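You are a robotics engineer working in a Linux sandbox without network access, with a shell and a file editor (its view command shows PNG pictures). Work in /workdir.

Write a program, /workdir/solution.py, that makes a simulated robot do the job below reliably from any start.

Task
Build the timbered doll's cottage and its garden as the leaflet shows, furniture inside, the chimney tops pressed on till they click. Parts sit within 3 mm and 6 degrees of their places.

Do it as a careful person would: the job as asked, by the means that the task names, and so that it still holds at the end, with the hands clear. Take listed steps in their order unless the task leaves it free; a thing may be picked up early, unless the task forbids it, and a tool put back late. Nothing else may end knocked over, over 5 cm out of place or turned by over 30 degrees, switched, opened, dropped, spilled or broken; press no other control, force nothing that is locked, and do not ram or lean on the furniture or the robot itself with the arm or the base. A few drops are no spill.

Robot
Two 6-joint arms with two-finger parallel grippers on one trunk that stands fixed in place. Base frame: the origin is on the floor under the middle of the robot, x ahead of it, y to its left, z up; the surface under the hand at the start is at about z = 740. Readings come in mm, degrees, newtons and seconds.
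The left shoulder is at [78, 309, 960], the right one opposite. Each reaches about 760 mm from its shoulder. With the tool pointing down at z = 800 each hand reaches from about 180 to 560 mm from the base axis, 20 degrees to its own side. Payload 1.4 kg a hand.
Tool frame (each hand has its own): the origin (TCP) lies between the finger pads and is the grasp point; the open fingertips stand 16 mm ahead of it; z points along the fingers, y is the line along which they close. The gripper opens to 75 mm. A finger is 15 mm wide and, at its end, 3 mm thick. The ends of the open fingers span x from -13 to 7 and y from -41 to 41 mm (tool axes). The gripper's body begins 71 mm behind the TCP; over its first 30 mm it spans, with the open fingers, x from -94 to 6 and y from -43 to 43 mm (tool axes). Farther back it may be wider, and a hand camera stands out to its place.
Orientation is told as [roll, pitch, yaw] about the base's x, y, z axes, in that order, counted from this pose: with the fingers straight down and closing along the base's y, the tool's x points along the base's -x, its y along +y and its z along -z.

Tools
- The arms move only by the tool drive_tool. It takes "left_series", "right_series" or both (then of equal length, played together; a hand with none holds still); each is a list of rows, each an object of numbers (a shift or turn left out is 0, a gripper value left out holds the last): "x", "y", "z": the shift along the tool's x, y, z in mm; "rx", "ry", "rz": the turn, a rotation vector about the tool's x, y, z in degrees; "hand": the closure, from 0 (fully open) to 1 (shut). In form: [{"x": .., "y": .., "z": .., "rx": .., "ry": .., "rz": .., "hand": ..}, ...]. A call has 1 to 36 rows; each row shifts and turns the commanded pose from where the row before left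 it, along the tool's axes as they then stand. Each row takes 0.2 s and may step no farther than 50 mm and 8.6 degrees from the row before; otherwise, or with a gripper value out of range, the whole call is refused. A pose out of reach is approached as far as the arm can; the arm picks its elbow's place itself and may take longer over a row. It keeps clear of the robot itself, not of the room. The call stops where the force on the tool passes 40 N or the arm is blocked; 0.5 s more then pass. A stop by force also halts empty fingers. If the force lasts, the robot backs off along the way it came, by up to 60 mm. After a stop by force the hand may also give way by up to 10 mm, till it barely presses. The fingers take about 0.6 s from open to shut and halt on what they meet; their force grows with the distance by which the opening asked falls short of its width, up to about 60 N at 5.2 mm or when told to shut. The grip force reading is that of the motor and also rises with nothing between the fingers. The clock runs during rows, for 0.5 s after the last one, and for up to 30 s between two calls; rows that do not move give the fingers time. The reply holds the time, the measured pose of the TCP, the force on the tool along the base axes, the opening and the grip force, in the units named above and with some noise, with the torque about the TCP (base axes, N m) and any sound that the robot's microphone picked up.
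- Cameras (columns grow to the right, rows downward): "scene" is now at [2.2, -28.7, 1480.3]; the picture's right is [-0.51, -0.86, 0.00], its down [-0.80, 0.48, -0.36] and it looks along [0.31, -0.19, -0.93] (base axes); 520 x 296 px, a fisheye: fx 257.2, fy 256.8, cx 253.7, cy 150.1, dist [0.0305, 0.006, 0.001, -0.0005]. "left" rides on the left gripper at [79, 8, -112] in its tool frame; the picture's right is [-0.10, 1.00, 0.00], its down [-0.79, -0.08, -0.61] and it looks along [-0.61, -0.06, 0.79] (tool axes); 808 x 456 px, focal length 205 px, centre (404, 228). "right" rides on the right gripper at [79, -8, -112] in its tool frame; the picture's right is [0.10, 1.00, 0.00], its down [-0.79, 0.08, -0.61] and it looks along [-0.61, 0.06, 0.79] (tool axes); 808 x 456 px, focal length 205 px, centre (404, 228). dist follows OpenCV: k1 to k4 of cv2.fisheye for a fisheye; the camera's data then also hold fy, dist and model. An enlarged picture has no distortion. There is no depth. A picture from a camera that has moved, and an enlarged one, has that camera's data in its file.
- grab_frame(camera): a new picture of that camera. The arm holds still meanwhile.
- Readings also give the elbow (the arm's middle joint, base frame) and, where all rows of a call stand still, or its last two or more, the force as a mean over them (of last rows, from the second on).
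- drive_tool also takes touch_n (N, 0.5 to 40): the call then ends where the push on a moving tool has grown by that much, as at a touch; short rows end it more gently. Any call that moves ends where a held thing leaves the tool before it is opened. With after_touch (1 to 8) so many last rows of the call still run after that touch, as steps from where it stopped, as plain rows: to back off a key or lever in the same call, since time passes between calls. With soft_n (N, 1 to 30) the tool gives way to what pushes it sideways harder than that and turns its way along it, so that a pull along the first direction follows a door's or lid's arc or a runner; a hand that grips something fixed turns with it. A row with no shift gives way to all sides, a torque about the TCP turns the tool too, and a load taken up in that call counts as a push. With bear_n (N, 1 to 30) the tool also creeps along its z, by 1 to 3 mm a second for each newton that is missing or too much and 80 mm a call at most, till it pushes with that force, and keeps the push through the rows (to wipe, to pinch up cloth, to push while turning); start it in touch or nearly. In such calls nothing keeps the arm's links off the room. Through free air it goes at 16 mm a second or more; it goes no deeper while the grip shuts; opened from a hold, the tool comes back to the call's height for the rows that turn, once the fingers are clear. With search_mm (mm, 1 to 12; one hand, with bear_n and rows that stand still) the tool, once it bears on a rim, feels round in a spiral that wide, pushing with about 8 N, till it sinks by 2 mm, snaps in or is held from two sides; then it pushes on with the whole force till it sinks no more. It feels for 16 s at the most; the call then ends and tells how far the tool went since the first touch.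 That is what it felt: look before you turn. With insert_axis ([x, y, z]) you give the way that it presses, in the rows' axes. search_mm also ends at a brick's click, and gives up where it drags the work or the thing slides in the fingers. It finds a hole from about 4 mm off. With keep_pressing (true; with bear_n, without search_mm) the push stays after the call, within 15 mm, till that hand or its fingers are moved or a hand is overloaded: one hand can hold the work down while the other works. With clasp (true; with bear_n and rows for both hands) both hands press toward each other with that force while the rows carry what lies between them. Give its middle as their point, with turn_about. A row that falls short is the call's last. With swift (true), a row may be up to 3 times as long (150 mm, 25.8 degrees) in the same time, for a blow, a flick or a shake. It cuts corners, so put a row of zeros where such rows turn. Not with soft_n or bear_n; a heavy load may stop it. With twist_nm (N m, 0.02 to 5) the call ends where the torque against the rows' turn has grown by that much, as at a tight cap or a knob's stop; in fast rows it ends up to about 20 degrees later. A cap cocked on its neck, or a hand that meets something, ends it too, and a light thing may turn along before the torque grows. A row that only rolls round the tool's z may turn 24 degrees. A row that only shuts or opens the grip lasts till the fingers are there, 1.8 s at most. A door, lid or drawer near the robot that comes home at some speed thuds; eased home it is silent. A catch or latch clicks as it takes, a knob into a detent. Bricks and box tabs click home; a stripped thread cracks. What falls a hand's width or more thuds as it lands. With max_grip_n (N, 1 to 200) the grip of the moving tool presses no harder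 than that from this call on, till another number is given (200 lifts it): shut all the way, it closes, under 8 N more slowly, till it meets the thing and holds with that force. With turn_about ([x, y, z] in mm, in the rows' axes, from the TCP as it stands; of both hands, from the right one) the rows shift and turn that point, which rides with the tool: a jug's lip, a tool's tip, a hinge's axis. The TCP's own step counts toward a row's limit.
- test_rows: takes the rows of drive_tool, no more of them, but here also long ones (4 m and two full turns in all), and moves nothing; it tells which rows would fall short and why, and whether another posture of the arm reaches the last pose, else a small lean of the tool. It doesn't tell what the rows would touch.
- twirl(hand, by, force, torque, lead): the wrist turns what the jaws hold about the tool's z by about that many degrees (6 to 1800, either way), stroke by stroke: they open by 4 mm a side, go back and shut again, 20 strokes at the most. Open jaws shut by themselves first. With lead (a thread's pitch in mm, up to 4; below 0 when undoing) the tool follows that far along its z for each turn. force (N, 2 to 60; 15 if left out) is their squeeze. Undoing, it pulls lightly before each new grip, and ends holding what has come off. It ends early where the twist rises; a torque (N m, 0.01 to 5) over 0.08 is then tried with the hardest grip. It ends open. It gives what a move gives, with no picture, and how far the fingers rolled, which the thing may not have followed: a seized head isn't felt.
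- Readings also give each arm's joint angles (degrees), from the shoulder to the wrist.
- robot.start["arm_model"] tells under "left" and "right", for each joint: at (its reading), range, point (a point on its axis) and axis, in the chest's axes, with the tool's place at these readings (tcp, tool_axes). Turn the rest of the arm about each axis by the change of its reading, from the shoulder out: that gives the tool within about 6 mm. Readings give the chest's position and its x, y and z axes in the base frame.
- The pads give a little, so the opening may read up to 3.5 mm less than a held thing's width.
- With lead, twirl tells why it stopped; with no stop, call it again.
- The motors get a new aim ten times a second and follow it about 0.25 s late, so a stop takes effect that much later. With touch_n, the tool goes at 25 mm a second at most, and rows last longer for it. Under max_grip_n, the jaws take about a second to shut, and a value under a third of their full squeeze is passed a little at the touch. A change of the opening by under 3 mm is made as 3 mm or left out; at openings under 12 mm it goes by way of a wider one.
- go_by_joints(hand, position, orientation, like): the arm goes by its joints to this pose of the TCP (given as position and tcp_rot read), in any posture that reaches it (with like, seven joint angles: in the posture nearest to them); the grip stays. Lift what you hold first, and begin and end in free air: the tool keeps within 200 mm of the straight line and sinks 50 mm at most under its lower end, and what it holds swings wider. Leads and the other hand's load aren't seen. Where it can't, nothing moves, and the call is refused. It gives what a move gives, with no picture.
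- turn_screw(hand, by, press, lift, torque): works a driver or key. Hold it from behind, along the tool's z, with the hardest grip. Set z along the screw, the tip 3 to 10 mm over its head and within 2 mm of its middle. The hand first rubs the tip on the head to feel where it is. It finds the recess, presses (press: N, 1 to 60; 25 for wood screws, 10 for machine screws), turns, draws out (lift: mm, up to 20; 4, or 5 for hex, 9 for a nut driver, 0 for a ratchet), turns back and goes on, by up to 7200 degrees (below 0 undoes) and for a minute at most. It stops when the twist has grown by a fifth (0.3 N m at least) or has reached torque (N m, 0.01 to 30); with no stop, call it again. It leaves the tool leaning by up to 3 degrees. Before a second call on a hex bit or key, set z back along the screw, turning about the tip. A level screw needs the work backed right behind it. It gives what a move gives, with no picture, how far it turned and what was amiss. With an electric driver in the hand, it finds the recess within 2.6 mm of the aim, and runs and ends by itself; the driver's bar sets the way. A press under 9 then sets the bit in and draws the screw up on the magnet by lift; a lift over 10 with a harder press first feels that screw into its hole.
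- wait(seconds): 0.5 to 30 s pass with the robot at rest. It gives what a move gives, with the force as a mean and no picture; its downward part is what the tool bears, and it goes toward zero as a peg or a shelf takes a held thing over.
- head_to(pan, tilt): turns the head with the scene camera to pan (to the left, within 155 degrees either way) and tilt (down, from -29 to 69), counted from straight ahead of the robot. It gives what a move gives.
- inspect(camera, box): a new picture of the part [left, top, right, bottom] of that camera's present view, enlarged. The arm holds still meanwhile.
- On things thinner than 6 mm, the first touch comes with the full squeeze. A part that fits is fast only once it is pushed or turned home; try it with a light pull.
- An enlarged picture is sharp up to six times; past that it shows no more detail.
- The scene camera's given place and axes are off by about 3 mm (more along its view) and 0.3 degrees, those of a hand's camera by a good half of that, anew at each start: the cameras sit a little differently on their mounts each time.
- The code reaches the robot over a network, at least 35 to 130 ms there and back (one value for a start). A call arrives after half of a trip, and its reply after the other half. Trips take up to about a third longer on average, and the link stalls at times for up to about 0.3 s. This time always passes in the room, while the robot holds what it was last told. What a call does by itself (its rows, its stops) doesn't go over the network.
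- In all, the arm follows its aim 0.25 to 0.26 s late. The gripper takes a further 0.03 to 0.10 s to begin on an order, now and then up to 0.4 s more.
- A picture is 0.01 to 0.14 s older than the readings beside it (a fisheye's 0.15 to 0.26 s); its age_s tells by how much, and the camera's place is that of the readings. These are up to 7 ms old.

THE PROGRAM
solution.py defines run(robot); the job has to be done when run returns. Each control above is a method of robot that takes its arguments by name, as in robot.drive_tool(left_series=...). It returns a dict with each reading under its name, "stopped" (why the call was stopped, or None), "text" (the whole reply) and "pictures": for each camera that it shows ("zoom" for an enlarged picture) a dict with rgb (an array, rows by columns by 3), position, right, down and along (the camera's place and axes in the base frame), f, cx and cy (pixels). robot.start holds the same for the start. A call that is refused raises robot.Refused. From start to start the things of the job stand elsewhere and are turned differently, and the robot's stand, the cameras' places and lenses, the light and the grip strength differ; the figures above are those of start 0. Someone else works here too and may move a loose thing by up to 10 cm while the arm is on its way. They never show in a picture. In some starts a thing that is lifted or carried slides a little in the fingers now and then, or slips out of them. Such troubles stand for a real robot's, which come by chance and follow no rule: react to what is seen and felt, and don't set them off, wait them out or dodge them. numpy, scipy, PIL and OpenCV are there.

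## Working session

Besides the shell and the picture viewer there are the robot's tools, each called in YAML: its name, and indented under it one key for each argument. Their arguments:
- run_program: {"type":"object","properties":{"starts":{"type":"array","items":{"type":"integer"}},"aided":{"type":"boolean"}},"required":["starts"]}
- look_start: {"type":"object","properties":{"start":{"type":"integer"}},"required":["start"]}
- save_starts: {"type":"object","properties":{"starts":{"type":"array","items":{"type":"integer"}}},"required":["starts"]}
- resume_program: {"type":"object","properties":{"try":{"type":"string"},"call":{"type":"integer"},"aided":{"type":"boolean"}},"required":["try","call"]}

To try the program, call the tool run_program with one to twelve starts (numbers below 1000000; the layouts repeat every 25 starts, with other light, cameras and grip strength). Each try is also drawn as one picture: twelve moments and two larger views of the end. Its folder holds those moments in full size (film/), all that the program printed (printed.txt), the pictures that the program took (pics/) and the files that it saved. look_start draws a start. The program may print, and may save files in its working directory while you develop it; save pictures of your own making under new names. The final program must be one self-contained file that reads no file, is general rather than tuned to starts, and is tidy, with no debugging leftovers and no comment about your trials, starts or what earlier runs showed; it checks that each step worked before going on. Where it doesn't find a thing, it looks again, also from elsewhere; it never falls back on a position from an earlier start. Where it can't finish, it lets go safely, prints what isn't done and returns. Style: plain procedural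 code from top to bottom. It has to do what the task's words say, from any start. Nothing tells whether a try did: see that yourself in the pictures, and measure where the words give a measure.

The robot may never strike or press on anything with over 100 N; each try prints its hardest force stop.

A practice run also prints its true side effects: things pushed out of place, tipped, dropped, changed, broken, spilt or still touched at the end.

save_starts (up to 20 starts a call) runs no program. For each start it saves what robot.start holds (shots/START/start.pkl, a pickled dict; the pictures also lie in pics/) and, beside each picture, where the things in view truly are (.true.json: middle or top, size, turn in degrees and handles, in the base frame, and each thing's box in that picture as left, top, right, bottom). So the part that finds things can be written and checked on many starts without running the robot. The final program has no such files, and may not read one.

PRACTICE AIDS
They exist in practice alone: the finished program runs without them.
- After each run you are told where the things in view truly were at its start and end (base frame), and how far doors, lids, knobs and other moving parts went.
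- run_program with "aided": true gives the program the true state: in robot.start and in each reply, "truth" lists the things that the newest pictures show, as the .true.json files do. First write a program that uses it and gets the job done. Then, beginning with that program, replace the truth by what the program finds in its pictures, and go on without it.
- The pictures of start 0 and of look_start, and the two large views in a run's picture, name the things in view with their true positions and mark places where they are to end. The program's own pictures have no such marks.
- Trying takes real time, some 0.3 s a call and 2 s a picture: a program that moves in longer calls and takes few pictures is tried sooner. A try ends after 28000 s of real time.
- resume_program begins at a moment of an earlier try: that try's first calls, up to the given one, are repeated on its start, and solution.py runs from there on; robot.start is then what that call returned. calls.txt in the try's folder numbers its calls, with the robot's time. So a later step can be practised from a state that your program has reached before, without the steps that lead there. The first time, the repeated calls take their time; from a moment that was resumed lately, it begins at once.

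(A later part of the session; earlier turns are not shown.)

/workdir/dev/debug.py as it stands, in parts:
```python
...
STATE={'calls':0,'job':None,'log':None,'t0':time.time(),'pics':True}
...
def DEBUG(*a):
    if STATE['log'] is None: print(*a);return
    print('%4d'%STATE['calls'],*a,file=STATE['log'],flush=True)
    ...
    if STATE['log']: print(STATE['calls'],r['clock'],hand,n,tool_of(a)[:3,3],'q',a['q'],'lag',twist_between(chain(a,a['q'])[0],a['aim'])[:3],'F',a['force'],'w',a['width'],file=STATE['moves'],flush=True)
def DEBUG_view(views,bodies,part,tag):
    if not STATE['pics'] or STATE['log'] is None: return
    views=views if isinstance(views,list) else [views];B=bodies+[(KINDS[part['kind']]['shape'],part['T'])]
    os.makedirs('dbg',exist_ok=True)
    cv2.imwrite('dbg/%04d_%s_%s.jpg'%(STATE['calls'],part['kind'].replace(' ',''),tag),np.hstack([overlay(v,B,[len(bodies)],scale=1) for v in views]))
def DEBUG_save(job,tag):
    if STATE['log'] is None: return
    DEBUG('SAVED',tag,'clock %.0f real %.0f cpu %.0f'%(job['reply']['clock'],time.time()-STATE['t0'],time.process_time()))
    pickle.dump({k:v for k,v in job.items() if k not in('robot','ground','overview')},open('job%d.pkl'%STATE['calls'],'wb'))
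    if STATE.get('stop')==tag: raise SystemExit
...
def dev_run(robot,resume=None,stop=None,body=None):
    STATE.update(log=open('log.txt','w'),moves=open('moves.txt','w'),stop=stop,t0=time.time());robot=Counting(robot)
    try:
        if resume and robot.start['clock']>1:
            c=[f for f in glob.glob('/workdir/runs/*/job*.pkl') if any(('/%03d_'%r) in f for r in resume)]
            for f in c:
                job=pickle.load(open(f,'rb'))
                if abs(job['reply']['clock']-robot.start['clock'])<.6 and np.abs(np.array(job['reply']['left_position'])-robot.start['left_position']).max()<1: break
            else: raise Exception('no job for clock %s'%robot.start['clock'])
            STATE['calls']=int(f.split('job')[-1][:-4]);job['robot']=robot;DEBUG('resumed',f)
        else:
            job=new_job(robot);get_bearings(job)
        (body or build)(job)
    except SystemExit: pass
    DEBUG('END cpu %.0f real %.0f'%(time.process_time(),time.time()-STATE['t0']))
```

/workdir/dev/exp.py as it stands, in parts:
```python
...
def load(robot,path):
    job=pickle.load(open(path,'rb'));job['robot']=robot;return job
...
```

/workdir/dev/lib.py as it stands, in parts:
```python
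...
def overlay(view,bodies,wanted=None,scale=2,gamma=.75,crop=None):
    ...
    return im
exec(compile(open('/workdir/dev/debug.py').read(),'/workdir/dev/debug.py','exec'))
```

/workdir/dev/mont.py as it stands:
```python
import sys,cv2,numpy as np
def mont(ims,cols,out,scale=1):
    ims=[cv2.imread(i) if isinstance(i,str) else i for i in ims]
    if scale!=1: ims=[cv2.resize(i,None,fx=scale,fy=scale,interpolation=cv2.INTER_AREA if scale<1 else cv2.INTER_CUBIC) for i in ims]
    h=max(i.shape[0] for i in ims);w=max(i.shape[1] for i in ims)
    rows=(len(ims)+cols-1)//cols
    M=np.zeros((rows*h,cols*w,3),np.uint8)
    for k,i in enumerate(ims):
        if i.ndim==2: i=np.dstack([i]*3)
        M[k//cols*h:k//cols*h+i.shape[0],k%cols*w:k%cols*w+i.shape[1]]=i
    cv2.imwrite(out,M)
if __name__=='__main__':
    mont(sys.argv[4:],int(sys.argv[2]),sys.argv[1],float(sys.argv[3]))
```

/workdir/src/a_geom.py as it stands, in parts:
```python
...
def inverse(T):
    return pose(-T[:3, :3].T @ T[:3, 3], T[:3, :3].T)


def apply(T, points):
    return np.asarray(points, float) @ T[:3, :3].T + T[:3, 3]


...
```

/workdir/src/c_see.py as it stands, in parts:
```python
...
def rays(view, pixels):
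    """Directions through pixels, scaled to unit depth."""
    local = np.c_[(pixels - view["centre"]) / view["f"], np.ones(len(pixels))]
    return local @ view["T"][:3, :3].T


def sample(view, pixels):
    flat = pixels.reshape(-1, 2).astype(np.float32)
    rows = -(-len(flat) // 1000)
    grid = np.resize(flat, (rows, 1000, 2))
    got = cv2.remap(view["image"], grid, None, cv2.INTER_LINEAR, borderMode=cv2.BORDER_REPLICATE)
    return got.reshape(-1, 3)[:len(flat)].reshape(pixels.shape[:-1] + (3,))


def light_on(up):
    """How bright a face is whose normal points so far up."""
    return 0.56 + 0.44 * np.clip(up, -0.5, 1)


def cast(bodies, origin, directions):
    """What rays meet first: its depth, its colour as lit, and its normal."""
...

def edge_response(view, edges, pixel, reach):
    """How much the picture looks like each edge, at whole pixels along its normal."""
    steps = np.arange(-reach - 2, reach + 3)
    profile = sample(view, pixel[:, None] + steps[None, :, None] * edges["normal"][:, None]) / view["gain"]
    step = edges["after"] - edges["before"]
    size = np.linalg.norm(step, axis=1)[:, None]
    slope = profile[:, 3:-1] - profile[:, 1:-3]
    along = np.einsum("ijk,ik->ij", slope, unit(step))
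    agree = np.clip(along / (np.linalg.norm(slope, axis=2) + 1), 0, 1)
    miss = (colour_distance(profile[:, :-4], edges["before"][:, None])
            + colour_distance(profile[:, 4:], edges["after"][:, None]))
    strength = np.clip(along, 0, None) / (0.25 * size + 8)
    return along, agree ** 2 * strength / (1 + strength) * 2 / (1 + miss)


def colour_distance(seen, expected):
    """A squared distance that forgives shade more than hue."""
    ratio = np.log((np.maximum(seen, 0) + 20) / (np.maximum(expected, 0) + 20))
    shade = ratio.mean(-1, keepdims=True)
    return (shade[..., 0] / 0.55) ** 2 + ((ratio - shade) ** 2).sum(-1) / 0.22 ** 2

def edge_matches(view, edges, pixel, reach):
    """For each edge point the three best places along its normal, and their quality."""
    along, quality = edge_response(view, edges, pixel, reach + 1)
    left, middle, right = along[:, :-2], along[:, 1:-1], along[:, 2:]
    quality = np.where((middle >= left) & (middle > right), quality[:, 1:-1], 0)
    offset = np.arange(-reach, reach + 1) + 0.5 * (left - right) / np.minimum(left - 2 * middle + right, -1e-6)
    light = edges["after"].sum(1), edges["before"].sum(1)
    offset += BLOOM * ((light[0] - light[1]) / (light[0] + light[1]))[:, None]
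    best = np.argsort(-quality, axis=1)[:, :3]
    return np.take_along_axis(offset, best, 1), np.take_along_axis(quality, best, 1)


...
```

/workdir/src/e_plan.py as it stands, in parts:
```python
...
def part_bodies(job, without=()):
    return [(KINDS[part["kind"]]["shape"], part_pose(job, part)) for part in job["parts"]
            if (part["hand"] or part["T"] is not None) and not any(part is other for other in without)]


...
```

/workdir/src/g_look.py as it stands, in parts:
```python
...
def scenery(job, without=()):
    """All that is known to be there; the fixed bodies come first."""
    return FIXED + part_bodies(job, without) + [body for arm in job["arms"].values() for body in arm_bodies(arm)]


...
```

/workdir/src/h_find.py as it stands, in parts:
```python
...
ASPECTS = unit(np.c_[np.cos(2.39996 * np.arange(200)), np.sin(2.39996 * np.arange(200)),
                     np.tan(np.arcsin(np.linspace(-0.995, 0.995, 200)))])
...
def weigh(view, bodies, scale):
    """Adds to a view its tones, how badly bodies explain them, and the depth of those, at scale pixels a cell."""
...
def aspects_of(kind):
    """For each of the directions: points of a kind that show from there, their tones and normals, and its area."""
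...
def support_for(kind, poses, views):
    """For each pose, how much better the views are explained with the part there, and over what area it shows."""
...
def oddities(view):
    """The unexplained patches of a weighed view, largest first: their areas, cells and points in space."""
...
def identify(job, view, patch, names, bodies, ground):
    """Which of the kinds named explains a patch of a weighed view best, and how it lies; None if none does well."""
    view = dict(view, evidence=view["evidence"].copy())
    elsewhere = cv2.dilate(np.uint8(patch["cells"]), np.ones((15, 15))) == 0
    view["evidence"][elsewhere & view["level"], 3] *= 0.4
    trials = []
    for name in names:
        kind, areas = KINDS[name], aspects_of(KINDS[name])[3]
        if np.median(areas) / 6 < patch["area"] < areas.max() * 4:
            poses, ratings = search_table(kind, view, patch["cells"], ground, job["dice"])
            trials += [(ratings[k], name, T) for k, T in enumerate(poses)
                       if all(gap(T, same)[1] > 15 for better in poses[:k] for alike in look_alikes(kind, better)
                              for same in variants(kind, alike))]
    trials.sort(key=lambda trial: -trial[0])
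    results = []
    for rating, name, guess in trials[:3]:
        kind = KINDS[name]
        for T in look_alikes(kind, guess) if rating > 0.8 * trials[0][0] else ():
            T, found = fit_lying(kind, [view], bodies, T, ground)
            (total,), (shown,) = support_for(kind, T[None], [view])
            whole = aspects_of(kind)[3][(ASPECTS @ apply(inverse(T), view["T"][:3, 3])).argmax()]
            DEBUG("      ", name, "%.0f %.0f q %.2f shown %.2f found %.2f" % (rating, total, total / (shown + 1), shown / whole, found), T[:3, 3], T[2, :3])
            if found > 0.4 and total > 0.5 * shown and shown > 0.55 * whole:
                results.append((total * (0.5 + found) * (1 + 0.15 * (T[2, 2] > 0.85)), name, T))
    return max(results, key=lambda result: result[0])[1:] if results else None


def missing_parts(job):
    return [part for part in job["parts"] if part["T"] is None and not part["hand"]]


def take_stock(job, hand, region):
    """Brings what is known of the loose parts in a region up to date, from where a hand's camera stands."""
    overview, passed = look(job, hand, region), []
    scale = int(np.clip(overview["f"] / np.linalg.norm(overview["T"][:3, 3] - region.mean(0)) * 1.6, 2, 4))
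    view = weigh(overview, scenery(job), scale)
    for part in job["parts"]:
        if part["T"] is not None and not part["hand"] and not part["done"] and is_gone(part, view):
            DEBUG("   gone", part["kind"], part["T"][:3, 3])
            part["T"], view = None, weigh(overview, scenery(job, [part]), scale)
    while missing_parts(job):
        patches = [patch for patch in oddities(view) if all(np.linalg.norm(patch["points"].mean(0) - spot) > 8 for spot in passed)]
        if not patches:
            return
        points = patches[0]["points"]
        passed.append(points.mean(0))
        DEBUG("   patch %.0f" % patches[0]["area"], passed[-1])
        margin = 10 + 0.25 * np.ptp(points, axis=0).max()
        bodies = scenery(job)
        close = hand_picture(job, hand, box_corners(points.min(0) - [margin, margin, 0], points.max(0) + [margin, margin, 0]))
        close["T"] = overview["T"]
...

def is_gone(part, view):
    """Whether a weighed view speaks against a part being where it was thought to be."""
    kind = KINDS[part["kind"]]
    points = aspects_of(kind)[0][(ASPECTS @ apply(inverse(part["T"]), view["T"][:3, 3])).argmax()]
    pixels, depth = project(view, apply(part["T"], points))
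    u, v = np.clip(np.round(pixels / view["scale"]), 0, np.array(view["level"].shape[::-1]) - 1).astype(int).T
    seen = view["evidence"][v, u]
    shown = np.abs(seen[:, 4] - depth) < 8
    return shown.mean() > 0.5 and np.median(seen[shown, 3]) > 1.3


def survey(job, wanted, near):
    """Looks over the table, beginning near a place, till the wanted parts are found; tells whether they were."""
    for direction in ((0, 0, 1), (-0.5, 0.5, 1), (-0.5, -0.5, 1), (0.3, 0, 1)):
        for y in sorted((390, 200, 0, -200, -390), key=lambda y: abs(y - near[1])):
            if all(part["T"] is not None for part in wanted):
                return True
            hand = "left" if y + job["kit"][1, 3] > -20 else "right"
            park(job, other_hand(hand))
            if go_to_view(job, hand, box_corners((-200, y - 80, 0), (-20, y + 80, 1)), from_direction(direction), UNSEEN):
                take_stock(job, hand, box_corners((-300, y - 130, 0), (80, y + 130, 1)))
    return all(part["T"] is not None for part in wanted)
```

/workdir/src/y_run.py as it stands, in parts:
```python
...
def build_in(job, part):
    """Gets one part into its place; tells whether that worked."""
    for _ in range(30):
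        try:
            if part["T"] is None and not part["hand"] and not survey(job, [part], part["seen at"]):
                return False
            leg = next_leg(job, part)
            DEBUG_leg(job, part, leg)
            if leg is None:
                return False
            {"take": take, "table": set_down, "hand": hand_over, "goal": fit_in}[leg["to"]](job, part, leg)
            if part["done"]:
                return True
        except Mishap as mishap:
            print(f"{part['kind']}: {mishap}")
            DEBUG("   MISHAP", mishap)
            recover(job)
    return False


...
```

```bash
cd /workdir && ls runs/022_start5 runs/022_start5/dbg && head -120 runs/022_start5/log.txt | cut -c1-170; df -h /workdir | tail -1; du -sh runs
```

```text
runs/022_start5:
calls.txt
dbg
film
film.png
job46.pkl
job69.pkl
log.txt
moves.txt
pics
printed.txt
solution.py

runs/022_start5/dbg:
0049_stair_found.jpg
0054_loft_found.jpg
0055_fireplace_found.jpg
0059_pot_found.jpg
0064_roof_found.jpg
0065_tree_found.jpg
0066_cot_found.jpg
0067_chimney_found.jpg
0068_barrel_found.jpg
0069_pot_found.jpg
0079_stair_take.jpg
0083_stair_found.jpg
0093_stair_take.jpg
0096_stair_found.jpg
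0104_stair_take.jpg
0107_stair_found.jpg
0117_stair_take.jpg
0120_stair_found.jpg
0128_stair_take.jpg
0131_stair_found.jpg
0140_stair_take.jpg
0143_stair_found.jpg
0152_stair_take.jpg
0155_stair_found.jpg
0167_stair_take.jpg
0170_stair_found.jpg
0179_stair_take.jpg
0182_stair_found.jpg
0196_stair_take.jpg
0199_stair_found.jpg
0208_stair_take.jpg
0211_stair_found.jpg
0220_stair_take.jpg
0223_stair_found.jpg
0232_stair_take.jpg
0235_stair_found.jpg
0244_stair_take.jpg
0247_stair_found.jpg
0256_stair_take.jpg
0259_stair_found.jpg
0267_cot_found.jpg
0269_stair_take.jpg
0272_stair_found.jpg
0285_stair_take.jpg
0288_stair_found.jpg
0298_stair_take.jpg
0301_stair_found.jpg
0310_stair_take.jpg
0313_stair_found.jpg
0320_stair_take.jpg
0338_pot_found.jpg
0346_stair_found.jpg
0348_door_found.jpg
0355_stair_take.jpg
0358_stair_found.jpg
0367_stair_take.jpg
0370_stair_found.jpg
0380_stair_take.jpg
0384_stair_found.jpg
0393_stair_take.jpg
0396_stair_found.jpg
0405_stair_take.jpg
0408_stair_found.jpg
0419_stair_take.jpg
0422_stair_found.jpg
0433_stair_take.jpg
0436_stair_found.jpg
0446_stair_take.jpg
0449_stair_found.jpg
0458_stair_take.jpg
0461_stair_found.jpg
0470_stair_take.jpg
  46 SAVED calibrated clock 92 real 49 cpu 12
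  48    patch 1468 [ 23.84 356.75  -0.  ]
  49        stair 1428 1046 q 1.25 shown 0.85 found 0.75 [ 18.95 355.53  -0.01] [ 0. -0.  1.]
  49        stair 1428 155 q 0.13 shown 0.95 found 0.21 [ 18.83 355.61  -0.  ] [-0.  0.  1.]
  49        stair 1300 1247 q 1.27 shown 1.00 found 0.41 [  0.61 367.75  26.27] [-0.02 -1.   -0.09]
  49        stair 1300 530 q 0.45 shown 0.88 found 0.32 [  0.07 367.07  26.13] [ 0.06  0.99 -0.09]
  49    found stair [ 18.95 355.53  -0.01] [ 0. -0.  1.] 53
  49    patch 457 [-230.21  267.77    0.  ]
  50        cot 313 224 q 1.29 shown 0.21 found 0.48 [-220.23  260.2    14.66] [ 0.01  0.12 -0.99]
  50        cot 313 251 q 1.39 shown 0.22 found 0.52 [-220.22  260.2    14.66] [-0.01 -0.12 -0.99]
  50        cot 299 261 q 1.25 shown 0.24 found 0.17 [-222.84  262.49   17.58] [ 0.03  0.39 -0.92]
  50        cot 299 110 q 0.48 shown 0.28 found 0.12 [-222.7   262.38   17.6 ] [-0.06 -0.39 -0.92]
  50        cot 296 270 q 1.78 shown 0.20 found 0.51 [-230.46  255.44   15.6 ] [-0.12  0.25 -0.96]
  50        cot 296 164 q 0.78 shown 0.25 found 0.08 [-230.96  256.08   15.57] [ 0.12 -0.2  -0.97]
  50    patch 106 [-70.4  330.91  57.6 ]
  53    gone door [-18.4 320.    0. ]
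  53    patch 15732 [-212.25  192.51   -0.72]
  54        loft 18863 17928 q 1.52 shown 0.85 found 0.88 [-211.48  190.1    -0.67] [-0.  0.  1.]
  54        loft 18863 15257 q 1.29 shown 0.83 found 0.56 [-211.4   190.07   -0.07] [ 0. -0.  1.]
  54    found loft [-211.48  190.1    -0.67] [-0.  0.  1.] 166
  54    patch 1252 [-11.48 277.34   0.  ]
  55        fireplace 1448 1347 q 1.42 shown 1.00 found 0.64 [-19.51 272.04  -0.23] [-0.    0.01  1.  ]
  55    found fireplace [-19.51 272.04  -0.23] [-0.    0.01  1.  ] 171
  58    patch 338 [-273.22   17.42   -9.  ]
  59        pot 362 342 q 1.86 shown 1.05 found 0.41 [-272.34    9.31   -2.77] [0.09 1.   0.  ]
  59        pot 362 312 q 1.84 shown 1.00 found 0.53 [-268.78   23.71   -2.4 ] [ 0.09 -1.   -0.02]
  59    found pot [-268.78   23.71   -2.4 ] [ 0.09 -1.   -0.02] 165
  59    patch 265 [-99.72 -50.82  13.5 ]
  60    patch 193 [-99.71  42.48  13.5 ]
  63    patch 17641 [   0.36 -243.12   -0.  ]
  64        roof 28346 25917 q 1.88 shown 0.82 found 0.75 [   4.2  -250.13    3.24] [0. 0. 1.]
  64        roof 28346 25089 q 1.80 shown 0.86 found 0.57 [   4.09 -250.21    3.45] [-0.  0.  1.]
  64    found roof [   4.2  -250.13    3.24] [0. 0. 1.] -0
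  64    patch 1504 [-165.27 -267.69    0.  ]
  65        tree 2270 2139 q 1.91 shown 0.99 found 0.75 [-167.81 -218.9     3.08] [-0.96  0.16  0.24]
  65        tree 2270 -1542 q -1.34 shown 1.02 found 0.04 [-161.36 -287.91   20.25] [-0.95 -0.17 -0.25]
  65        tree 2221 2070 q 1.90 shown 1.00 found 0.57 [-163.96 -217.44   26.88] [ 0.92 -0.36 -0.17]
  65        tree 2221 -1446 q -1.29 shown 1.08 found 0.03 [-162.34 -287.15   11.64] [0.9  0.37 0.22]
  65    found tree [-167.81 -218.9     3.08] [-0.96  0.16  0.24] -49
  65    patch 645 [ -57.33 -367.64   -0.  ]
  66        cot 1422 1339 q 1.71 shown 1.00 found 0.73 [ -57.65 -366.8    -0.  ] [-0. -0.  1.]
  66        cot 1422 479 q 0.63 shown 1.00 found 0.37 [ -57.53 -367.14    0.  ] [0. 0. 1.]
  66    found cot [ -57.65 -366.8    -0.  ] [-0. -0.  1.] -164
  66    patch 569 [-172.34 -342.53   -0.  ]
  67        chimney 953 670 q 0.71 shown 1.00 found 0.77 [-173.59 -335.79   -0.03] [0. 0. 1.]
  67    found chimney [-173.59 -335.79   -0.03] [0. 0. 1.] 36
  67    patch 481 [-186.99 -181.71   -0.  ]
  68        barrel 790 734 q 1.74 shown 1.00 found 0.54 [-182.4  -180.7     0.26] [-0.01 -0.01  1.  ]
  68        barrel 790 674 q 1.66 shown 1.00 found 0.53 [-182.66 -180.88   25.19] [-0.01  0.01 -1.  ]
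  68    found barrel [-182.4  -180.7     0.26] [-0.01 -0.01  1.  ] -172
  68    patch 278 [-179.25 -211.62    0.  ]
  69        pot 377 381 q 2.04 shown 1.00 found 0.50 [-184.58 -213.49    7.21] [0.24 0.97 0.01]
  69        pot 377 364 q 1.93 shown 1.00 found 0.37 [-171.49 -207.12    5.79] [ 0.24 -0.97  0.01]
  69    found pot [-184.58 -213.49    7.21] [0.24 0.97 0.01] 116
  69 SAVED surveyed clock 129 real 94 cpu 39
  69 stair take left w18.0 tilt 20 lean 0 total 0.9 at [ 19. 356.  -0.] then goal tilt 20 lean 0 cost 0.2 sunk 4
  74    patch 3755 [  30.92 -250.05    2.13]
  75    patch 348 [-110.78  -72.53   11.85]
  76    patch 164 [-51.91 -71.61  13.5 ]
  77    patch 71 [-122.64  183.99   57.6 ]
  79    last look 0.25 [ 0.02  0.16 -0.04] [-0.2  -0.12 -0.39]
  81    patch 3974 [-76.14 544.94  -9.  ]
  82    patch 1068 [ 23.18 357.7   -0.  ]
  83        stair 1473 1448 q 1.33 shown 1.00 found 0.59 [ -0.93 369.6   27.75] [ 0.03 -0.99 -0.15]
  83        stair 1473 29 q 0.02 shown 1.00 found 0.18 [ -0.81 369.4   27.67] [-0.03  0.99 -0.15]
  83        stair 1432 1149 q 1.37 shown 1.00 found 0.76 [ 18.5  355.56  -0.01] [-0.  0.  1.]
  83        stair 1432 97 q 0.08 shown 1.00 found 0.22 [ 18.45 355.6   -0.  ] [0. 0. 1.]
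  83    found stair [ 18.5  355.56  -0.01] [-0.  0.  1.] 53
  83    patch 84 [ -7.8  301.95   6.96]
  84    patch 80 [-13.9  283.19   0.  ]
  85 stair take left w18.0 tilt 20 lean 0 total 0.9 at [ 18. 356.  -0.] then goal tilt 20 lean 0 cost 0.2 sunk 4
  89    patch 3548 [  33.53 -261.82    1.09]
  90    patch 208 [-111.29  -81.27   11.25]
  91    patch 78 [-11.19 306.81  10.52]
  92        door 243 108 q 0.16 shown 1.09 found 0.29 [-17.1  313.74  13.  ] [0. 0. 1.]
  93    last look 0.23 [ 0.05  0.58 -0.01] [ 0.3  -0.15 -0.13]
  95    patch 1075 [ 22.82 357.81  -0.  ]
  96        stair 1494 1409 q 1.29 shown 1.00 found 0.60 [ -0.99 369.19  27.69] [ 0.04 -0.99 -0.16]
  96        stair 1494 -47 q -0.04 shown 1.00 found 0.21 [ -0.91 369.11  27.79] [-0.04  0.99 -0.14]
  96        stair 1383 1159 q 1.38 shown 1.00 found 0.76 [ 18.45 355.57  -0.01] [-0.  0.  1.]
  96        stair 1383 11 q 0.01 shown 1.00 found 0.22 [ 18.36 355.64  -0.  ] [0. 0. 1.]
  96    found stair [ 18.45 355.57  -0.01] [-0.  0.  1.] 53
  96    patch 101 [-13.36 283.23  -0.  ]
  97 stair take left w18.0 tilt 20 lean 0 total 0.9 at [ 18. 356.  -0.] then goal tilt 20 lean 0 cost 0.2 sunk 4
 101    patch 3311 [  33.06 -263.91    1.06]
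 102        door 4 -47 q -0.69 shown 0.04 found 0.09 [  -9.4  -236.01   89.44] [-0.01  1.    0.01]
 102    patch 200 [-110.67  -66.56   12.45]
 104    last look 0.33 [-0.07  0.05  0.05] [-0.15 -0.08 -0.35]
 106    patch 1064 [ 23.15 357.62  -0.  ]
 107        stair 1506 1401 q 1.29 shown 1.00 found 0.60 [ -1.24 369.57  28.29] [ 0.03 -0.99 -0.16]
 107        stair 1506 -57 q -0.04 shown 1.00 found 0.15 [ -1.32 369.5   28.34] [-0.05  0.99 -0.15]
 107        stair 1440 1097 q 1.31 shown 1.00 found 0.70 [ 18.51 355.65  -0.01] [0. 0. 1.]
 107        stair 1440 31 q 0.03 shown 1.00 found 0.19 [ 18.43 355.7   -0.  ] [-0.  0.  1.]
 107    found stair [ -1.24 369.57  28.29] [ 0.03 -0.99 -0.16] -125
 107    patch 122 [-14.33 283.69  -0.  ]
 108    patch 98 [ -8.52 303.88   7.88]
 109 stair take left w18.0 tilt 11 lean 0 total 9.8 at [ -1. 370.  28.] then hand 
 113    patch 3802 [  28.88 -258.32    1.58]
 114    patch 101 [-110.68  -80.77   12.9 ]
 115    patch 87 [-110.65  -29.62   12.  ]
 117    last look 0.20 [ 1.09 -0.08  0.06] [ 0.66 -0.68 -1.32]
 119    patch 1061 [ 23.16 357.71  -0.  ]
 120        stair 1470 1413 q 1.30 shown 1.00 found 0.59 [ -0.99 369.24  27.69] [ 0.04 -0.99 -0.16]
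 120        stair 1470 141 q 0.11 shown 1.00 found 0.16 [ -0.97 368.2   27.3 ] [-0.03  0.99 -0.13]
 120        stair 1438 1188 q 1.42 shown 1.00 found 0.74 [ 18.47 355.59  -0.01] [-0.  0.  1.]
 120        stair 1438 62 q 0.05 shown 1.00 found 0.20 [ 18.41 355.65  -0.  ] [-0.  0.  1.]
 120    found stair [ 18.47 355.59  -0.01] [-0.  0.  1.] 53
 120    patch 117 [-13.23 283.83  -0.  ]
 121 stair take left w18.0 tilt 20 lean 0 total 0.9 at [ 18. 356.  -0.] then goal tilt 20 lean 0 cost 0.2 sunk 4
 125    patch 3293 [  30.48 -274.55    0.44]
 126        door 1 0 q 0.00 shown 0.00 found 0.01 [  57.66 -382.08   37.66] [ 1. -0. -0.]
 126    patch 334 [-110.95  -71.5    11.97]
 128    last look 0.13 [-0.18  0.22 -0.03] [-0.47  0.48  0.42]
 130    patch 1084 [ 22.88 357.62  -0.  ]
 131        stair 1475 1186 q 1.42 shown 1.00 found 0.73 [ 18.45 355.59  -0.01] [0. 0. 1.]
 131        stair 1475 114 q 0.09 shown 1.00 found 0.20 [ 18.37 355.65  -0.  ] [-0.  0.  1.]
 131        stair 1407 1454 q 1.34 shown 1.00 found 0.48 [  0.03 369.72  26.32] [ 0.01 -0.99 -0.16]
 131        stair 1407 305 q 0.23 shown 0.94 found 0.20 [  0.29 367.88  25.82] [-0.03  0.99 -0.1 ]
 131    found stair [ 18.45 355.59  -0.01] [0. 0. 1.] 53
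 131    patch 97 [-12.77 283.74   0.  ]
/dev/vda        252G  2.8G   79G   4% /
938M	runs
```

View /workdir/runs/022_start5/dbg/0079_stair_take.jpg

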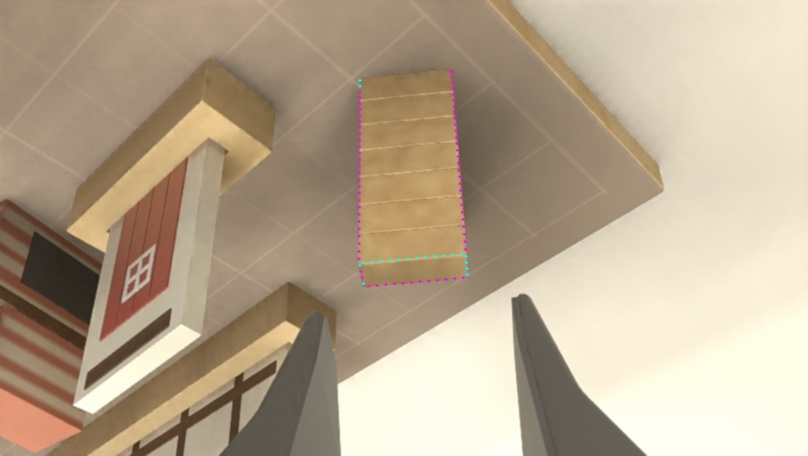

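```bash
cd /workdir && ls runs/022_start5/pics | head -8; sed -n 44,50p runs/022_start5/calls.txt | cut -c1-150; cat dev/f5.py | head -30; cat > dev/t.py <<'E'
from lib import *
PINES=[FIXED[k] for k in range(4,14)]
for s in (1,2,8,11,13,16):
    V=pickle.load(open('/workdir/runs/021_start%d/V.pkl'%s,'rb'))
    print(s,len(V),type(V[0]))
    break
print(V[0].keys() if isinstance(V[0],dict) else [type(x) for x in V[0]])
E
python3 dev/t.py
```

```text
000_left.json
000_left.png
000_right.json
000_right.png
000_scene.json
000_scene.png
006_scene.json
006_scene.png
44 83.8 s grab_frame
45 84.1 s inspect
46 91.7 s drive_tool
47 95.9 s drive_tool
48 96.0 s inspect
49 97.8 s inspect
50 101.9 s inspect
from lib import *
ims=[]
for s in map(int,sys.argv[2:]):
  V=pickle.load(open(f'/workdir/runs/021_start{s}/V.pkl','rb'));job=pickle.load(open(f'/workdir/runs/021_start{s}/job.pkl','rb'))
  t0=time.time();bad=0
  for v in V:
    v['image']=v['image'].astype(np.float32);failed=[]
    while True:
        names=sorted({p['kind'] for p in job['parts'] if p['T'] is None})
        if not names: break
        B=FIXED+part_bodies(job);w=weigh(v,B+v['arms'],2);ground=ground_under(B);hit=None
        for pa in oddities(w):
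            c=pa['points'].mean(0)
            if any(np.linalg.norm(c-f)<5 for f in failed): continue
            if sys.argv[1]=='v': print('  patch %.0f'%pa['area'],c)
            hit=identify(job,w,pa,names,B+v['arms'],ground)
            if hit: break
            failed.append(c);bad+=1
        if not hit: break
        name,T,cov=hit;p=[p for p in job['parts'] if p['kind']==name and p['T'] is None][0];p['T']=T
        print(s,name,T[:3,3],T[2,:3],'%.0f'%yaw_of(T))
        c=apply(T,KINDS[name]['middle']);sc=200/KINDS[name]['size']/(v['f']/project(v,c)[1])*.75
        ims.append(overlay(v,B+v['arms']+[(KINDS[name]['shape'],T)],[len(B+v['arms'])],scale=sc,crop=(c,100)))
  print(s,'missing',names,'failed patches',bad,'time %.1f'%(time.time()-t0))
mont(ims,9,'/workdir/v/a.png')
1 10 <class 'dict'>
dict_keys(['image', 'T', 'f', 'centre', 'size', 'gain', 'found', 'arms', 'tile'])
```

```bash
cd /workdir && cat > dev/t.py <<'E'
from lib import *
for s in (1,2,8,11,13,16):
    V=pickle.load(open('/workdir/runs/021_start%d/V.pkl'%s,'rb'));job=pickle.load(open(f'/workdir/runs/021_start{s}/job.pkl','rb'))
    acc={}
    for v in V:
        v['image']=v['image'].astype(np.float32)
        px=np.mgrid[5:808:3,5:456:3].reshape(2,-1).T.astype(float)
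        d,c,n=cast(FIXED+part_bodies(job)+v['arms'],v['T'][:3,3],rays(v,px))
        alb=c/light_on(n[:,2:]);seen=sample(v,px)/v['gain']
        for nm,col in (('pine',PINE),('plaster',PLASTER),('oak',OAK),('mat',MAT),('grass',GRASS),('white',WHITE),('stone',STONE)):
            for k,ax in (('+x',X),('-x',-X),('+y',Y),('-y',-Y),('+z',Z)):
                m=(np.abs(alb-col).max(1)<1)&(n@ax>.95)&np.isfinite(d)
                if m.sum()>25: acc.setdefault((nm,k),[]).append(np.median(seen[m]/col,0))
    print(s)
    for nm in ('pine','plaster','oak','white','mat','grass'):
        print('   %8s'%nm,'  '.join('%s %.2f(%.2f)'%(k,np.mean(acc[nm,k]),np.mean(acc[nm,k],1).std()) if (nm,k) in acc else '%s     -     '%k for k in('+x','-x','+y','-y','+z')), np.mean(acc[nm,'+z'],0) if (nm,'+z') in acc else '')
E
python3 dev/t.py
```

```text
1
       pine +x 0.41(0.03)  -x 0.53(0.03)  +y 0.53(0.01)  -y 0.43(0.00)  +z 0.95(0.07) [0.93 0.94 0.98]
    plaster +x     -       -x 0.53(0.06)  +y 0.58(0.00)  -y 0.49(0.00)  +z 0.96(0.04) [0.93 0.94 1.01]
        oak +x     -       -x 0.56(0.01)  +y 0.55(0.01)  -y 0.60(0.01)  +z 1.08(0.00) [1.07 1.09 1.08]
      white +x 0.47(0.00)  -x     -       +y 0.66(0.01)  -y     -       +z 0.82(0.04) [0.82 0.82 0.81]
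        mat +x     -       -x     -       +y     -       -y 0.79(0.00)  +z 1.01(0.03) [1.02 1.02 1.01]
      grass +x     -       -x     -       +y 0.41(0.01)  -y 0.31(0.01)  +z 0.97(0.04) [0.95 0.96 0.99]
2
       pine +x 0.47(0.00)  -x 0.48(0.02)  +y 0.54(0.03)  -y 0.45(0.08)  +z 0.86(0.18) [0.85 0.85 0.88]
    plaster +x     -       -x 0.50(0.04)  +y 0.54(0.01)  -y 0.46(0.01)  +z 0.85(0.05) [0.79 0.83 0.94]
        oak +x     -       -x 0.56(0.00)  +y 0.56(0.00)  -y     -       +z 1.10(0.01) [1.1  1.11 1.09]
      white +x     -       -x     -       +y 0.59(0.00)  -y     -       +z 0.80(0.00) [0.79 0.8  0.81]
        mat +x     -       -x     -       +y     -       -y     -       +z 1.00(0.01) [1.01 1.01 1.  ]
      grass +x     -       -x 0.49(0.00)  +y 0.42(0.01)  -y 0.32(0.00)  +z 1.00(0.05) [0.99 0.98 1.03]
8
       pine +x 0.54(0.04)  -x 0.52(0.05)  +y 0.55(0.01)  -y 0.28(0.00)  +z 0.92(0.05) [0.91 0.91 0.95]
    plaster +x 0.37(0.00)  -x 0.49(0.05)  +y 0.53(0.01)  -y     -       +z 0.96(0.04) [0.95 0.95 0.98]
        oak +x     -       -x 0.58(0.00)  +y 0.57(0.01)  -y     -       +z 1.05(0.01) [1.04 1.06 1.04]
      white +x 0.51(0.01)  -x     -       +y 0.66(0.02)  -y     -       +z 0.79(0.01) [0.78 0.78 0.79]
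        mat +x     -       -x     -       +y 1.13(0.00)  -y     -       +z 1.00(0.01) [1. 1. 1.]
      grass +x     -       -x     -       +y 0.40(0.02)  -y 0.31(0.00)  +z 0.99(0.04) [0.98 0.98 1.02]
11
       pine +x 0.63(0.01)  -x 0.51(0.03)  +y 0.55(0.02)  -y 0.30(0.00)  +z 0.91(0.04) [0.91 0.9  0.93]
    plaster +x     -       -x 0.50(0.03)  +y 0.53(0.00)  -y     -       +z 0.82(0.03) [0.77 0.8  0.9 ]
        oak +x     -       -x 0.60(0.03)  +y 0.63(0.02)  -y     -       +z 1.08(0.00) [1.06 1.09 1.08]
      white +x 0.55(0.00)  -x     -       +y 0.71(0.00)  -y     -       +z 0.85(0.00) [0.86 0.86 0.84]
        mat +x     -       -x     -       +y 1.13(0.00)  -y     -       +z 1.00(0.01) [1. 1. 1.]
      grass +x     -       -x 0.80(0.00)  +y 0.44(0.02)  -y 0.32(0.00)  +z 1.02(0.04) [1.01 1.   1.04]
13
       pine +x 0.57(0.00)  -x 0.50(0.03)  +y 0.53(0.03)  -y 0.37(0.08)  +z 0.92(0.05) [0.91 0.91 0.95]
    plaster +x 0.33(0.00)  -x 0.49(0.04)  +y 0.56(0.00)  -y 0.46(0.01)  +z 0.94(0.04) [0.91 0.93 0.98]
        oak +x     -       -x 0.56(0.00)  +y 0.60(0.01)  -y     -       +z 1.02(0.01) [1.01 1.04 1.  ]
      white +x 0.52(0.01)  -x     -       +y 0.70(0.00)  -y     -       +z 0.85(0.00) [0.84 0.85 0.86]
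        mat +x     -       -x     -       +y     -       -y     -       +z 1.01(0.02) [1.01 1.01 1.  ]
      grass +x     -       -x 0.59(0.01)  +y 0.41(0.03)  -y 0.33(0.00)  +z 1.00(0.06) [0.99 0.99 1.03]
16
       pine +x 0.44(0.03)  -x 0.51(0.03)  +y 0.48(0.00)  -y 0.46(0.01)  +z 0.95(0.05) [0.94 0.94 0.97]
    plaster +x     -       -x 0.52(0.05)  +y     -       -y 0.46(0.00)  +z 0.91(0.05) [0.87 0.89 0.97]
        oak +x     -       -x 0.59(0.01)  +y 0.58(0.00)  -y 0.56(0.01)  +z 1.09(0.00) [1.08 1.11 1.08]
      white +x 0.48(0.00)  -x     -       +y 0.66(0.01)  -y     -       +z 0.82(0.00) [0.83 0.83 0.81]
        mat +x     -       -x     -       +y     -       -y     -       +z 1.01(0.03) [1.02 1.02 1.01]
      grass +x     -       -x     -       +y 0.42(0.02)  -y 0.29(0.01)  +z 1.00(0.06) [1.   0.99 1.02]
```

```bash
cd /workdir && python3 - <<'E'
import re
p='src/c_see.py';s=open(p).read()
a=s.index('def edge_response');b=s.index('def edge_matches')
s=s[:a]+'''def edge_response(view, edges, pixel, reach):
    """How steep the picture is at whole pixels along each edge's normal, and how much it looks like that edge."""
    steps = np.arange(-reach - 2, reach + 3)
    profile = sample(view, pixel[:, None] + steps[None, :, None] * edges["normal"][:, None]) / view["gain"]
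    slope = np.linalg.norm(profile[:, 3:-1] - profile[:, 1:-3], axis=2)
    logs = np.log(profile + 20)
    before, after = logs[:, :-4] - np.log(edges["before"] + 20)[:, None], logs[:, 4:] - np.log(edges["after"] + 20)[:, None]
    miss = colour_miss(before, 0.6, 0.25) + colour_miss(after, 0.6, 0.25) + colour_miss(after - before, 0.45, 0.18)
    strength = (slope / (0.15 * np.linalg.norm(edges["after"] - edges["before"], axis=1)[:, None] + 6)) ** 2
    return slope, strength / (1 + strength) * 1.6 / (1 + miss)


def colour_miss(ratio, shade_scale, hue_scale):
    """The squared size of a logarithmic colour ratio, with shade forgiven more than hue."""
    shade = ratio.mean(-1, keepdims=True)
    return (shade[..., 0] / shade_scale) ** 2 + ((ratio - shade) ** 2).sum(-1) / hue_scale ** 2


'''+s[b:]
s=s.replace('''    along, quality = edge_response(view, edges, pixel, reach + 1)
    left, middle, right = along[:, :-2], along[:, 1:-1], along[:, 2:]''','''    slope, quality = edge_response(view, edges, pixel, reach + 1)
    left, middle, right = slope[:, :-2], slope[:, 1:-1], slope[:, 2:]''')
s=s.replace('''    light = edges["after"].sum(1), edges["before"].sum(1)
''','''    light = edges["after"].sum(1), edges["before"].sum(1)
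''')
s=s.replace("return 0.56 + 0.44 * np.clip(up, -0.5, 1)","return 0.54 + 0.44 * np.clip(up, -0.5, 1)")
open(p,'w').write(s)

p='dev/debug.py';s=open(p).read()
a=s.index('def DEBUG_view');b=s.index('def DEBUG_save')
s=s[:a]+'''def _shapes():
    d={'K'+k:v['shape'] for k,v in KINDS.items()}
    for nm,L in (('F',[f for f,_ in FIXED]),('FM',FINGER_MASKS),('FS',FINGER_SHAPES),('L',LINK_MASKS),('P',[PALM_MASK])):
        d.update({nm+str(i):f for i,f in enumerate(L)})
    return d
_make_view=make_view
def make_view(picture,T): return dict(_make_view(picture,T),call=STATE['calls'])
def DEBUG_view(views,bodies,part,tag):
    if not STATE['pics'] or STATE['log'] is None: return
    views=views if isinstance(views,list) else [views];names={id(f):n for n,f in _shapes().items()}
    os.makedirs('dbg',exist_ok=True)
    pickle.dump({'views':[{k:v for k,v in w.items() if k not in('image','evidence','level')} for w in views],'bodies':[(names[id(f)],T) for f,T in bodies],'kind':part['kind'],'T':part['T'],'tag':tag,'first':STATE.get('first',0)},
       open('dbg/%04d_%s_%s.pkl'%(STATE['calls'],part['kind'].replace(' ',''),tag),'wb'))
def load_case(path):
    c=pickle.load(open(path,'rb'));S=_shapes();run=os.path.dirname(os.path.dirname(os.path.abspath(path)))
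    c['bodies']=[(S[n],T) for n,T in c['bodies']]
    for v in c['views']:
        f=glob.glob(run+'/pics/%03d_*.png'%v['call']);assert len(f)==1,(f,v['call'])
        v['image']=cv2.GaussianBlur(cv2.imread(f[0])[...,::-1].astype(np.float32),(0,0),.7)
    return c
def case_picture(c,T=None,scale=1,full=False):
    B=c['bodies']+[(KINDS[c['kind']]['shape'],c['T'] if T is None else T)]
    return [overlay(v,B,None if full else [len(B)-1],scale=scale) for v in c['views']]
'''+s[b:]
open(p,'w').write(s)

p='src/h_find.py';s=open(p).read()
a=s.index('    view = weigh(overview, scenery(job), scale)\n    for part in job["parts"]:');b=s.index('    while missing_parts(job):')
s=s[:a]+'''    lying = [part for part in job["parts"] if part["T"] is not None and not part["hand"] and not part["done"]]
    view = weigh(overview, scenery(job, lying), scale)
    for part in lying:
        if is_gone(part, view):
            DEBUG("   gone", part["kind"], part["T"][:3, 3])
            DEBUG_view(overview, scenery(job, [part]), part, "gone")
            part["T"] = None
'''+s[b:]
s=s.replace('''        patches = [patch for patch in oddities(view) if all(np.linalg.norm(patch["points"].mean(0) - spot) > 8 for spot in passed)]
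''','''        view = view or weigh(overview, scenery(job), scale)
        patches = [patch for patch in oddities(view) if within(region, patch["points"].mean(0))
                   and all(np.linalg.norm(patch["points"].mean(0) - spot) > 8 for spot in passed)]
''')
s=s.replace('''            part["T"] = None
    while missing_parts(job):''','''            part["T"] = None
    view = None
    while missing_parts(job):''')
s=s.replace('''            view = weigh(overview, scenery(job), scale)


def is_gone''','''            view = None


def is_gone''')
a=s.index('def is_gone');b=s.index('def survey')
s=s[:a]+'''def within(corners, point):
    return (point[:2] > corners.min(0)[:2]).all() and (point[:2] < corners.max(0)[:2]).all()


def area_from(kind, T, view):
    return aspects_of(kind)[3][(ASPECTS @ apply(inverse(T), view["T"][:3, 3])).argmax()]


def is_gone(part, view):
    """Whether a view that was weighed without a part is better explained so."""
    kind = KINDS[part["kind"]]
    (total,), (shown,) = support_for(kind, part["T"][None], [view])
    return shown > 0.5 * area_from(kind, part["T"], view) and total < -0.3 * shown


'''+s[b:]
s=s.replace('''            whole = aspects_of(kind)[3][(ASPECTS @ apply(inverse(T), view["T"][:3, 3])).argmax()]
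''','''            whole = area_from(kind, T, view)
''')
open(p,'w').write(s)
E
cat > dev/case.py <<'E'
from lib import *
# case.py run pattern [scale cols full]
fs=sorted(f for pat in sys.argv[2].split(',') for f in glob.glob('/workdir/runs/%s/dbg/*%s*.pkl'%(sys.argv[1],pat)));ims=[]
for f in fs:
    c=load_case(f)
    for im in case_picture(c,full=len(sys.argv)>5):
        cv2.putText(im,os.path.basename(f)[:-4],(5,20),0,.7,(0,0,255),2);ims.append(im)
mont(ims,int(sys.argv[4]) if len(sys.argv)>4 else 2,'/workdir/v/a.png',float(sys.argv[3]) if len(sys.argv)>3 else 1)
E
cat > solution.py <<'E'
import sys; sys.path.insert(0,'/workdir/dev')
from lib import *
def run(robot): dev_run(robot,resume=[22],stop='fireplace')
E
sed -i 's/for _ in range(30):/for _ in range(12):/' src/y_run.py; python3 -c "
import sys; sys.path.insert(0,'dev'); import lib"
```

```text
(no output)
```

resume_program:
  try: "022_start5"
  call: 69

```text
start 5: the program crashed; ended at 138 s after 0 calls; force stops 0; side effects: none; picture: runs/023_start5/film.png
truly, at the start (base frame, mm): long wall panel middle [478.0, 152.0, 778.0], turned -90.0 degrees; red door panel middle [426.0, 240.0, 778.0], turned -90.0 degrees; side wall panel middle [374.0, 120.0, 778.0], turned -90.0 degrees; window panel middle [374.0, 240.0, 778.0], turned -90.0 degrees; side wall panel middle [426.0, 120.0, 778.0], turned -90.0 degrees; window panel middle [322.0, 102.0, 778.0], turned -90.0 degrees; brick fireplace middle [425.0, 192.0, 772.0], turned -99.0 degrees; stair flight middle [463.0, 276.0, 773.0], turned -37.0 degrees; loft floor middle [233.0, 110.0, 763.0], turned 76.0 degrees; gable panel middle [318.0, -295.0, 774.0], turned -90.0 degrees; gable panel middle [370.0, -295.0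, 774.0], turned -90.0 degrees; attic cot middle [387.0, -447.0, 757.0], turned 106.0 degrees; slate roof middle [450.0, -330.0, 788.0], turned -90.0 degrees; chimney stack middle [271.0, -416.0, 764.0], turned -54.0 degrees; picket fence middle [288.0, -25.0, 763.0], turned -90.0 degrees; picket fence middle [288.0, -135.0, 763.0], turned -90.0 degrees
truly, at the end (base frame, mm): long wall panel middle [478.0, 152.0, 778.0], turned -90.0 degrees; red door panel middle [426.0, 240.0, 778.0], turned -90.0 degrees; side wall panel middle [374.0, 120.0, 778.0], turned -90.0 degrees; window panel middle [374.0, 240.0, 778.0], turned -90.0 degrees; side wall panel middle [426.0, 120.0, 778.0], turned -90.0 degrees; window panel middle [322.0, 102.0, 778.0], turned -90.0 degrees; brick fireplace middle [425.0, 192.0, 772.0], turned -99.0 degrees; stair flight middle [463.0, 276.0, 773.0], turned -37.0 degrees; loft floor middle [233.0, 110.0, 763.0], turned 76.0 degrees; gable panel middle [318.0, -295.0, 774.0], turned -90.0 degrees; gable panel middle [370.0, -295.0, 774.0], turned -90.0 degrees; attic cot middle [387.0, -447.0, 757.0], turned 106.0 degrees; slate roof middle [450.0, -330.0, 788.0], turned -90.0 degrees; chimney stack middle [271.0, -416.0, 764.0], turned -54.0 degrees; picket fence middle [288.0, -25.0, 763.0], turned -90.0 degrees; picket fence middle [288.0, -135.0, 763.0], turned -90.0 degrees
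Traceback (most recent call last):
  File "solution.py", line 3, in run
    def run(robot): dev_run(robot,resume=[22],stop='fireplace')
                    ~~~~~~~^^^^^^^^^^^^^^^^^^^^^^^^^^^^^^^^^^^^
  File "/workdir/dev/debug.py", line 61, in dev_run
    else: raise Exception('no job for clock %s'%robot.start['clock'])
          ^^^^^^^^^^^^^^^^^^^^^^^^^^^^^^^^^^^^^^^^^^^^^^^^^^^^^^^^^^^
Exception: no job for clock 138.3
```

```bash
cd /workdir && python3 - <<'E'
p='dev/debug.py';s=open(p).read()
a=s.index("        if resume and robot.start");b=s.index("        else:\n            job=new_job")
s=s[:a]+'''        if resume and robot.start['clock']>1:
            cands=[]
            for run,call in resume:
                f=glob.glob('/workdir/runs/%s*/job%d.pkl'%(run,call))[0];job=pickle.load(open(f,'rb'));cands.append((abs(job['reply']['clock']-robot.start['clock']),f,call,job))
            _,f,call,job=min(cands,key=lambda c:c[0])
            STATE['calls']=call;job['robot']=robot;DEBUG('resumed',f)
'''+s[b:]
open(p,'w').write(s)
E
cat > go.sh <<'E'
#!/bin/bash
# go.sh "python kwargs for dev_run"
cat > /workdir/solution.py <<X
import sys; sys.path.insert(0,'/workdir/dev')
from lib import *
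def run(robot): dev_run(robot,$1)
X
E
chmod +x go.sh; mv go.sh dev/; dev/go.sh "resume=[('022',69)],stop='fireplace'"
```

```text
(no output)
```

resume_program:
  try: "022_start5"
  call: 69

```text
start 5: the program ran to its end; ended at 520 s after 238 calls; force stops 0; side effects: none; picture: runs/024_start5/film.png
truly, at the start (base frame, mm): long wall panel middle [478.0, 152.0, 778.0], turned -90.0 degrees; red door panel middle [426.0, 240.0, 778.0], turned -90.0 degrees; side wall panel middle [374.0, 120.0, 778.0], turned -90.0 degrees; window panel middle [374.0, 240.0, 778.0], turned -90.0 degrees; side wall panel middle [426.0, 120.0, 778.0], turned -90.0 degrees; window panel middle [322.0, 102.0, 778.0], turned -90.0 degrees; brick fireplace middle [425.0, 192.0, 772.0], turned -99.0 degrees; stair flight middle [463.0, 276.0, 773.0], turned -37.0 degrees; loft floor middle [233.0, 110.0, 763.0], turned 76.0 degrees; gable panel middle [318.0, -295.0, 774.0], turned -90.0 degrees; gable panel middle [370.0, -295.0, 774.0], turned -90.0 degrees; attic cot middle [387.0, -447.0, 757.0], turned 106.0 degrees; slate roof middle [450.0, -330.0, 788.0], turned -90.0 degrees; chimney stack middle [271.0, -416.0, 764.0], turned -54.0 degrees; picket fence middle [288.0, -25.0, 763.0], turned -90.0 degrees; picket fence middle [288.0, -135.0, 763.0], turned -90.0 degrees
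truly, at the end (base frame, mm): long wall panel middle [478.0, 152.0, 778.0], turned -90.0 degrees; side wall panel middle [374.0, 120.0, 778.0], turned -90.0 degrees; side wall panel middle [426.0, 120.0, 778.0], turned -90.0 degrees; window panel middle [322.0, 102.0, 778.0], turned -90.0 degrees; brick fireplace middle [444.0, -122.0, 786.0], turned -90.0 degrees; stair flight middle [459.0, -53.0, 787.0], turned -90.0 degrees; loft floor middle [233.0, 110.0, 763.0], turned 76.0 degrees; gable panel middle [318.0, -295.0, 774.0], turned -90.0 degrees; gable panel middle [370.0, -295.0, 774.0], turned -90.0 degrees; attic cot middle [387.0, -447.0, 757.0], turned 106.0 degrees; slate roof middle [450.0, -330.0, 788.0], turned -90.0 degrees; chimney stack middle [271.0, -416.0, 764.0], turned -54.0 degrees; picket fence middle [288.0, -25.0, 763.0], turned -90.0 degrees; picket fence middle [288.0, -135.0, 763.0], turned -90.0 degrees; tiny apple tree middle [280.0, -333.0, 760.0], turned 8.0 degrees; rain butt middle [262.0, -261.0, 761.0], turned -99.0 degrees
```

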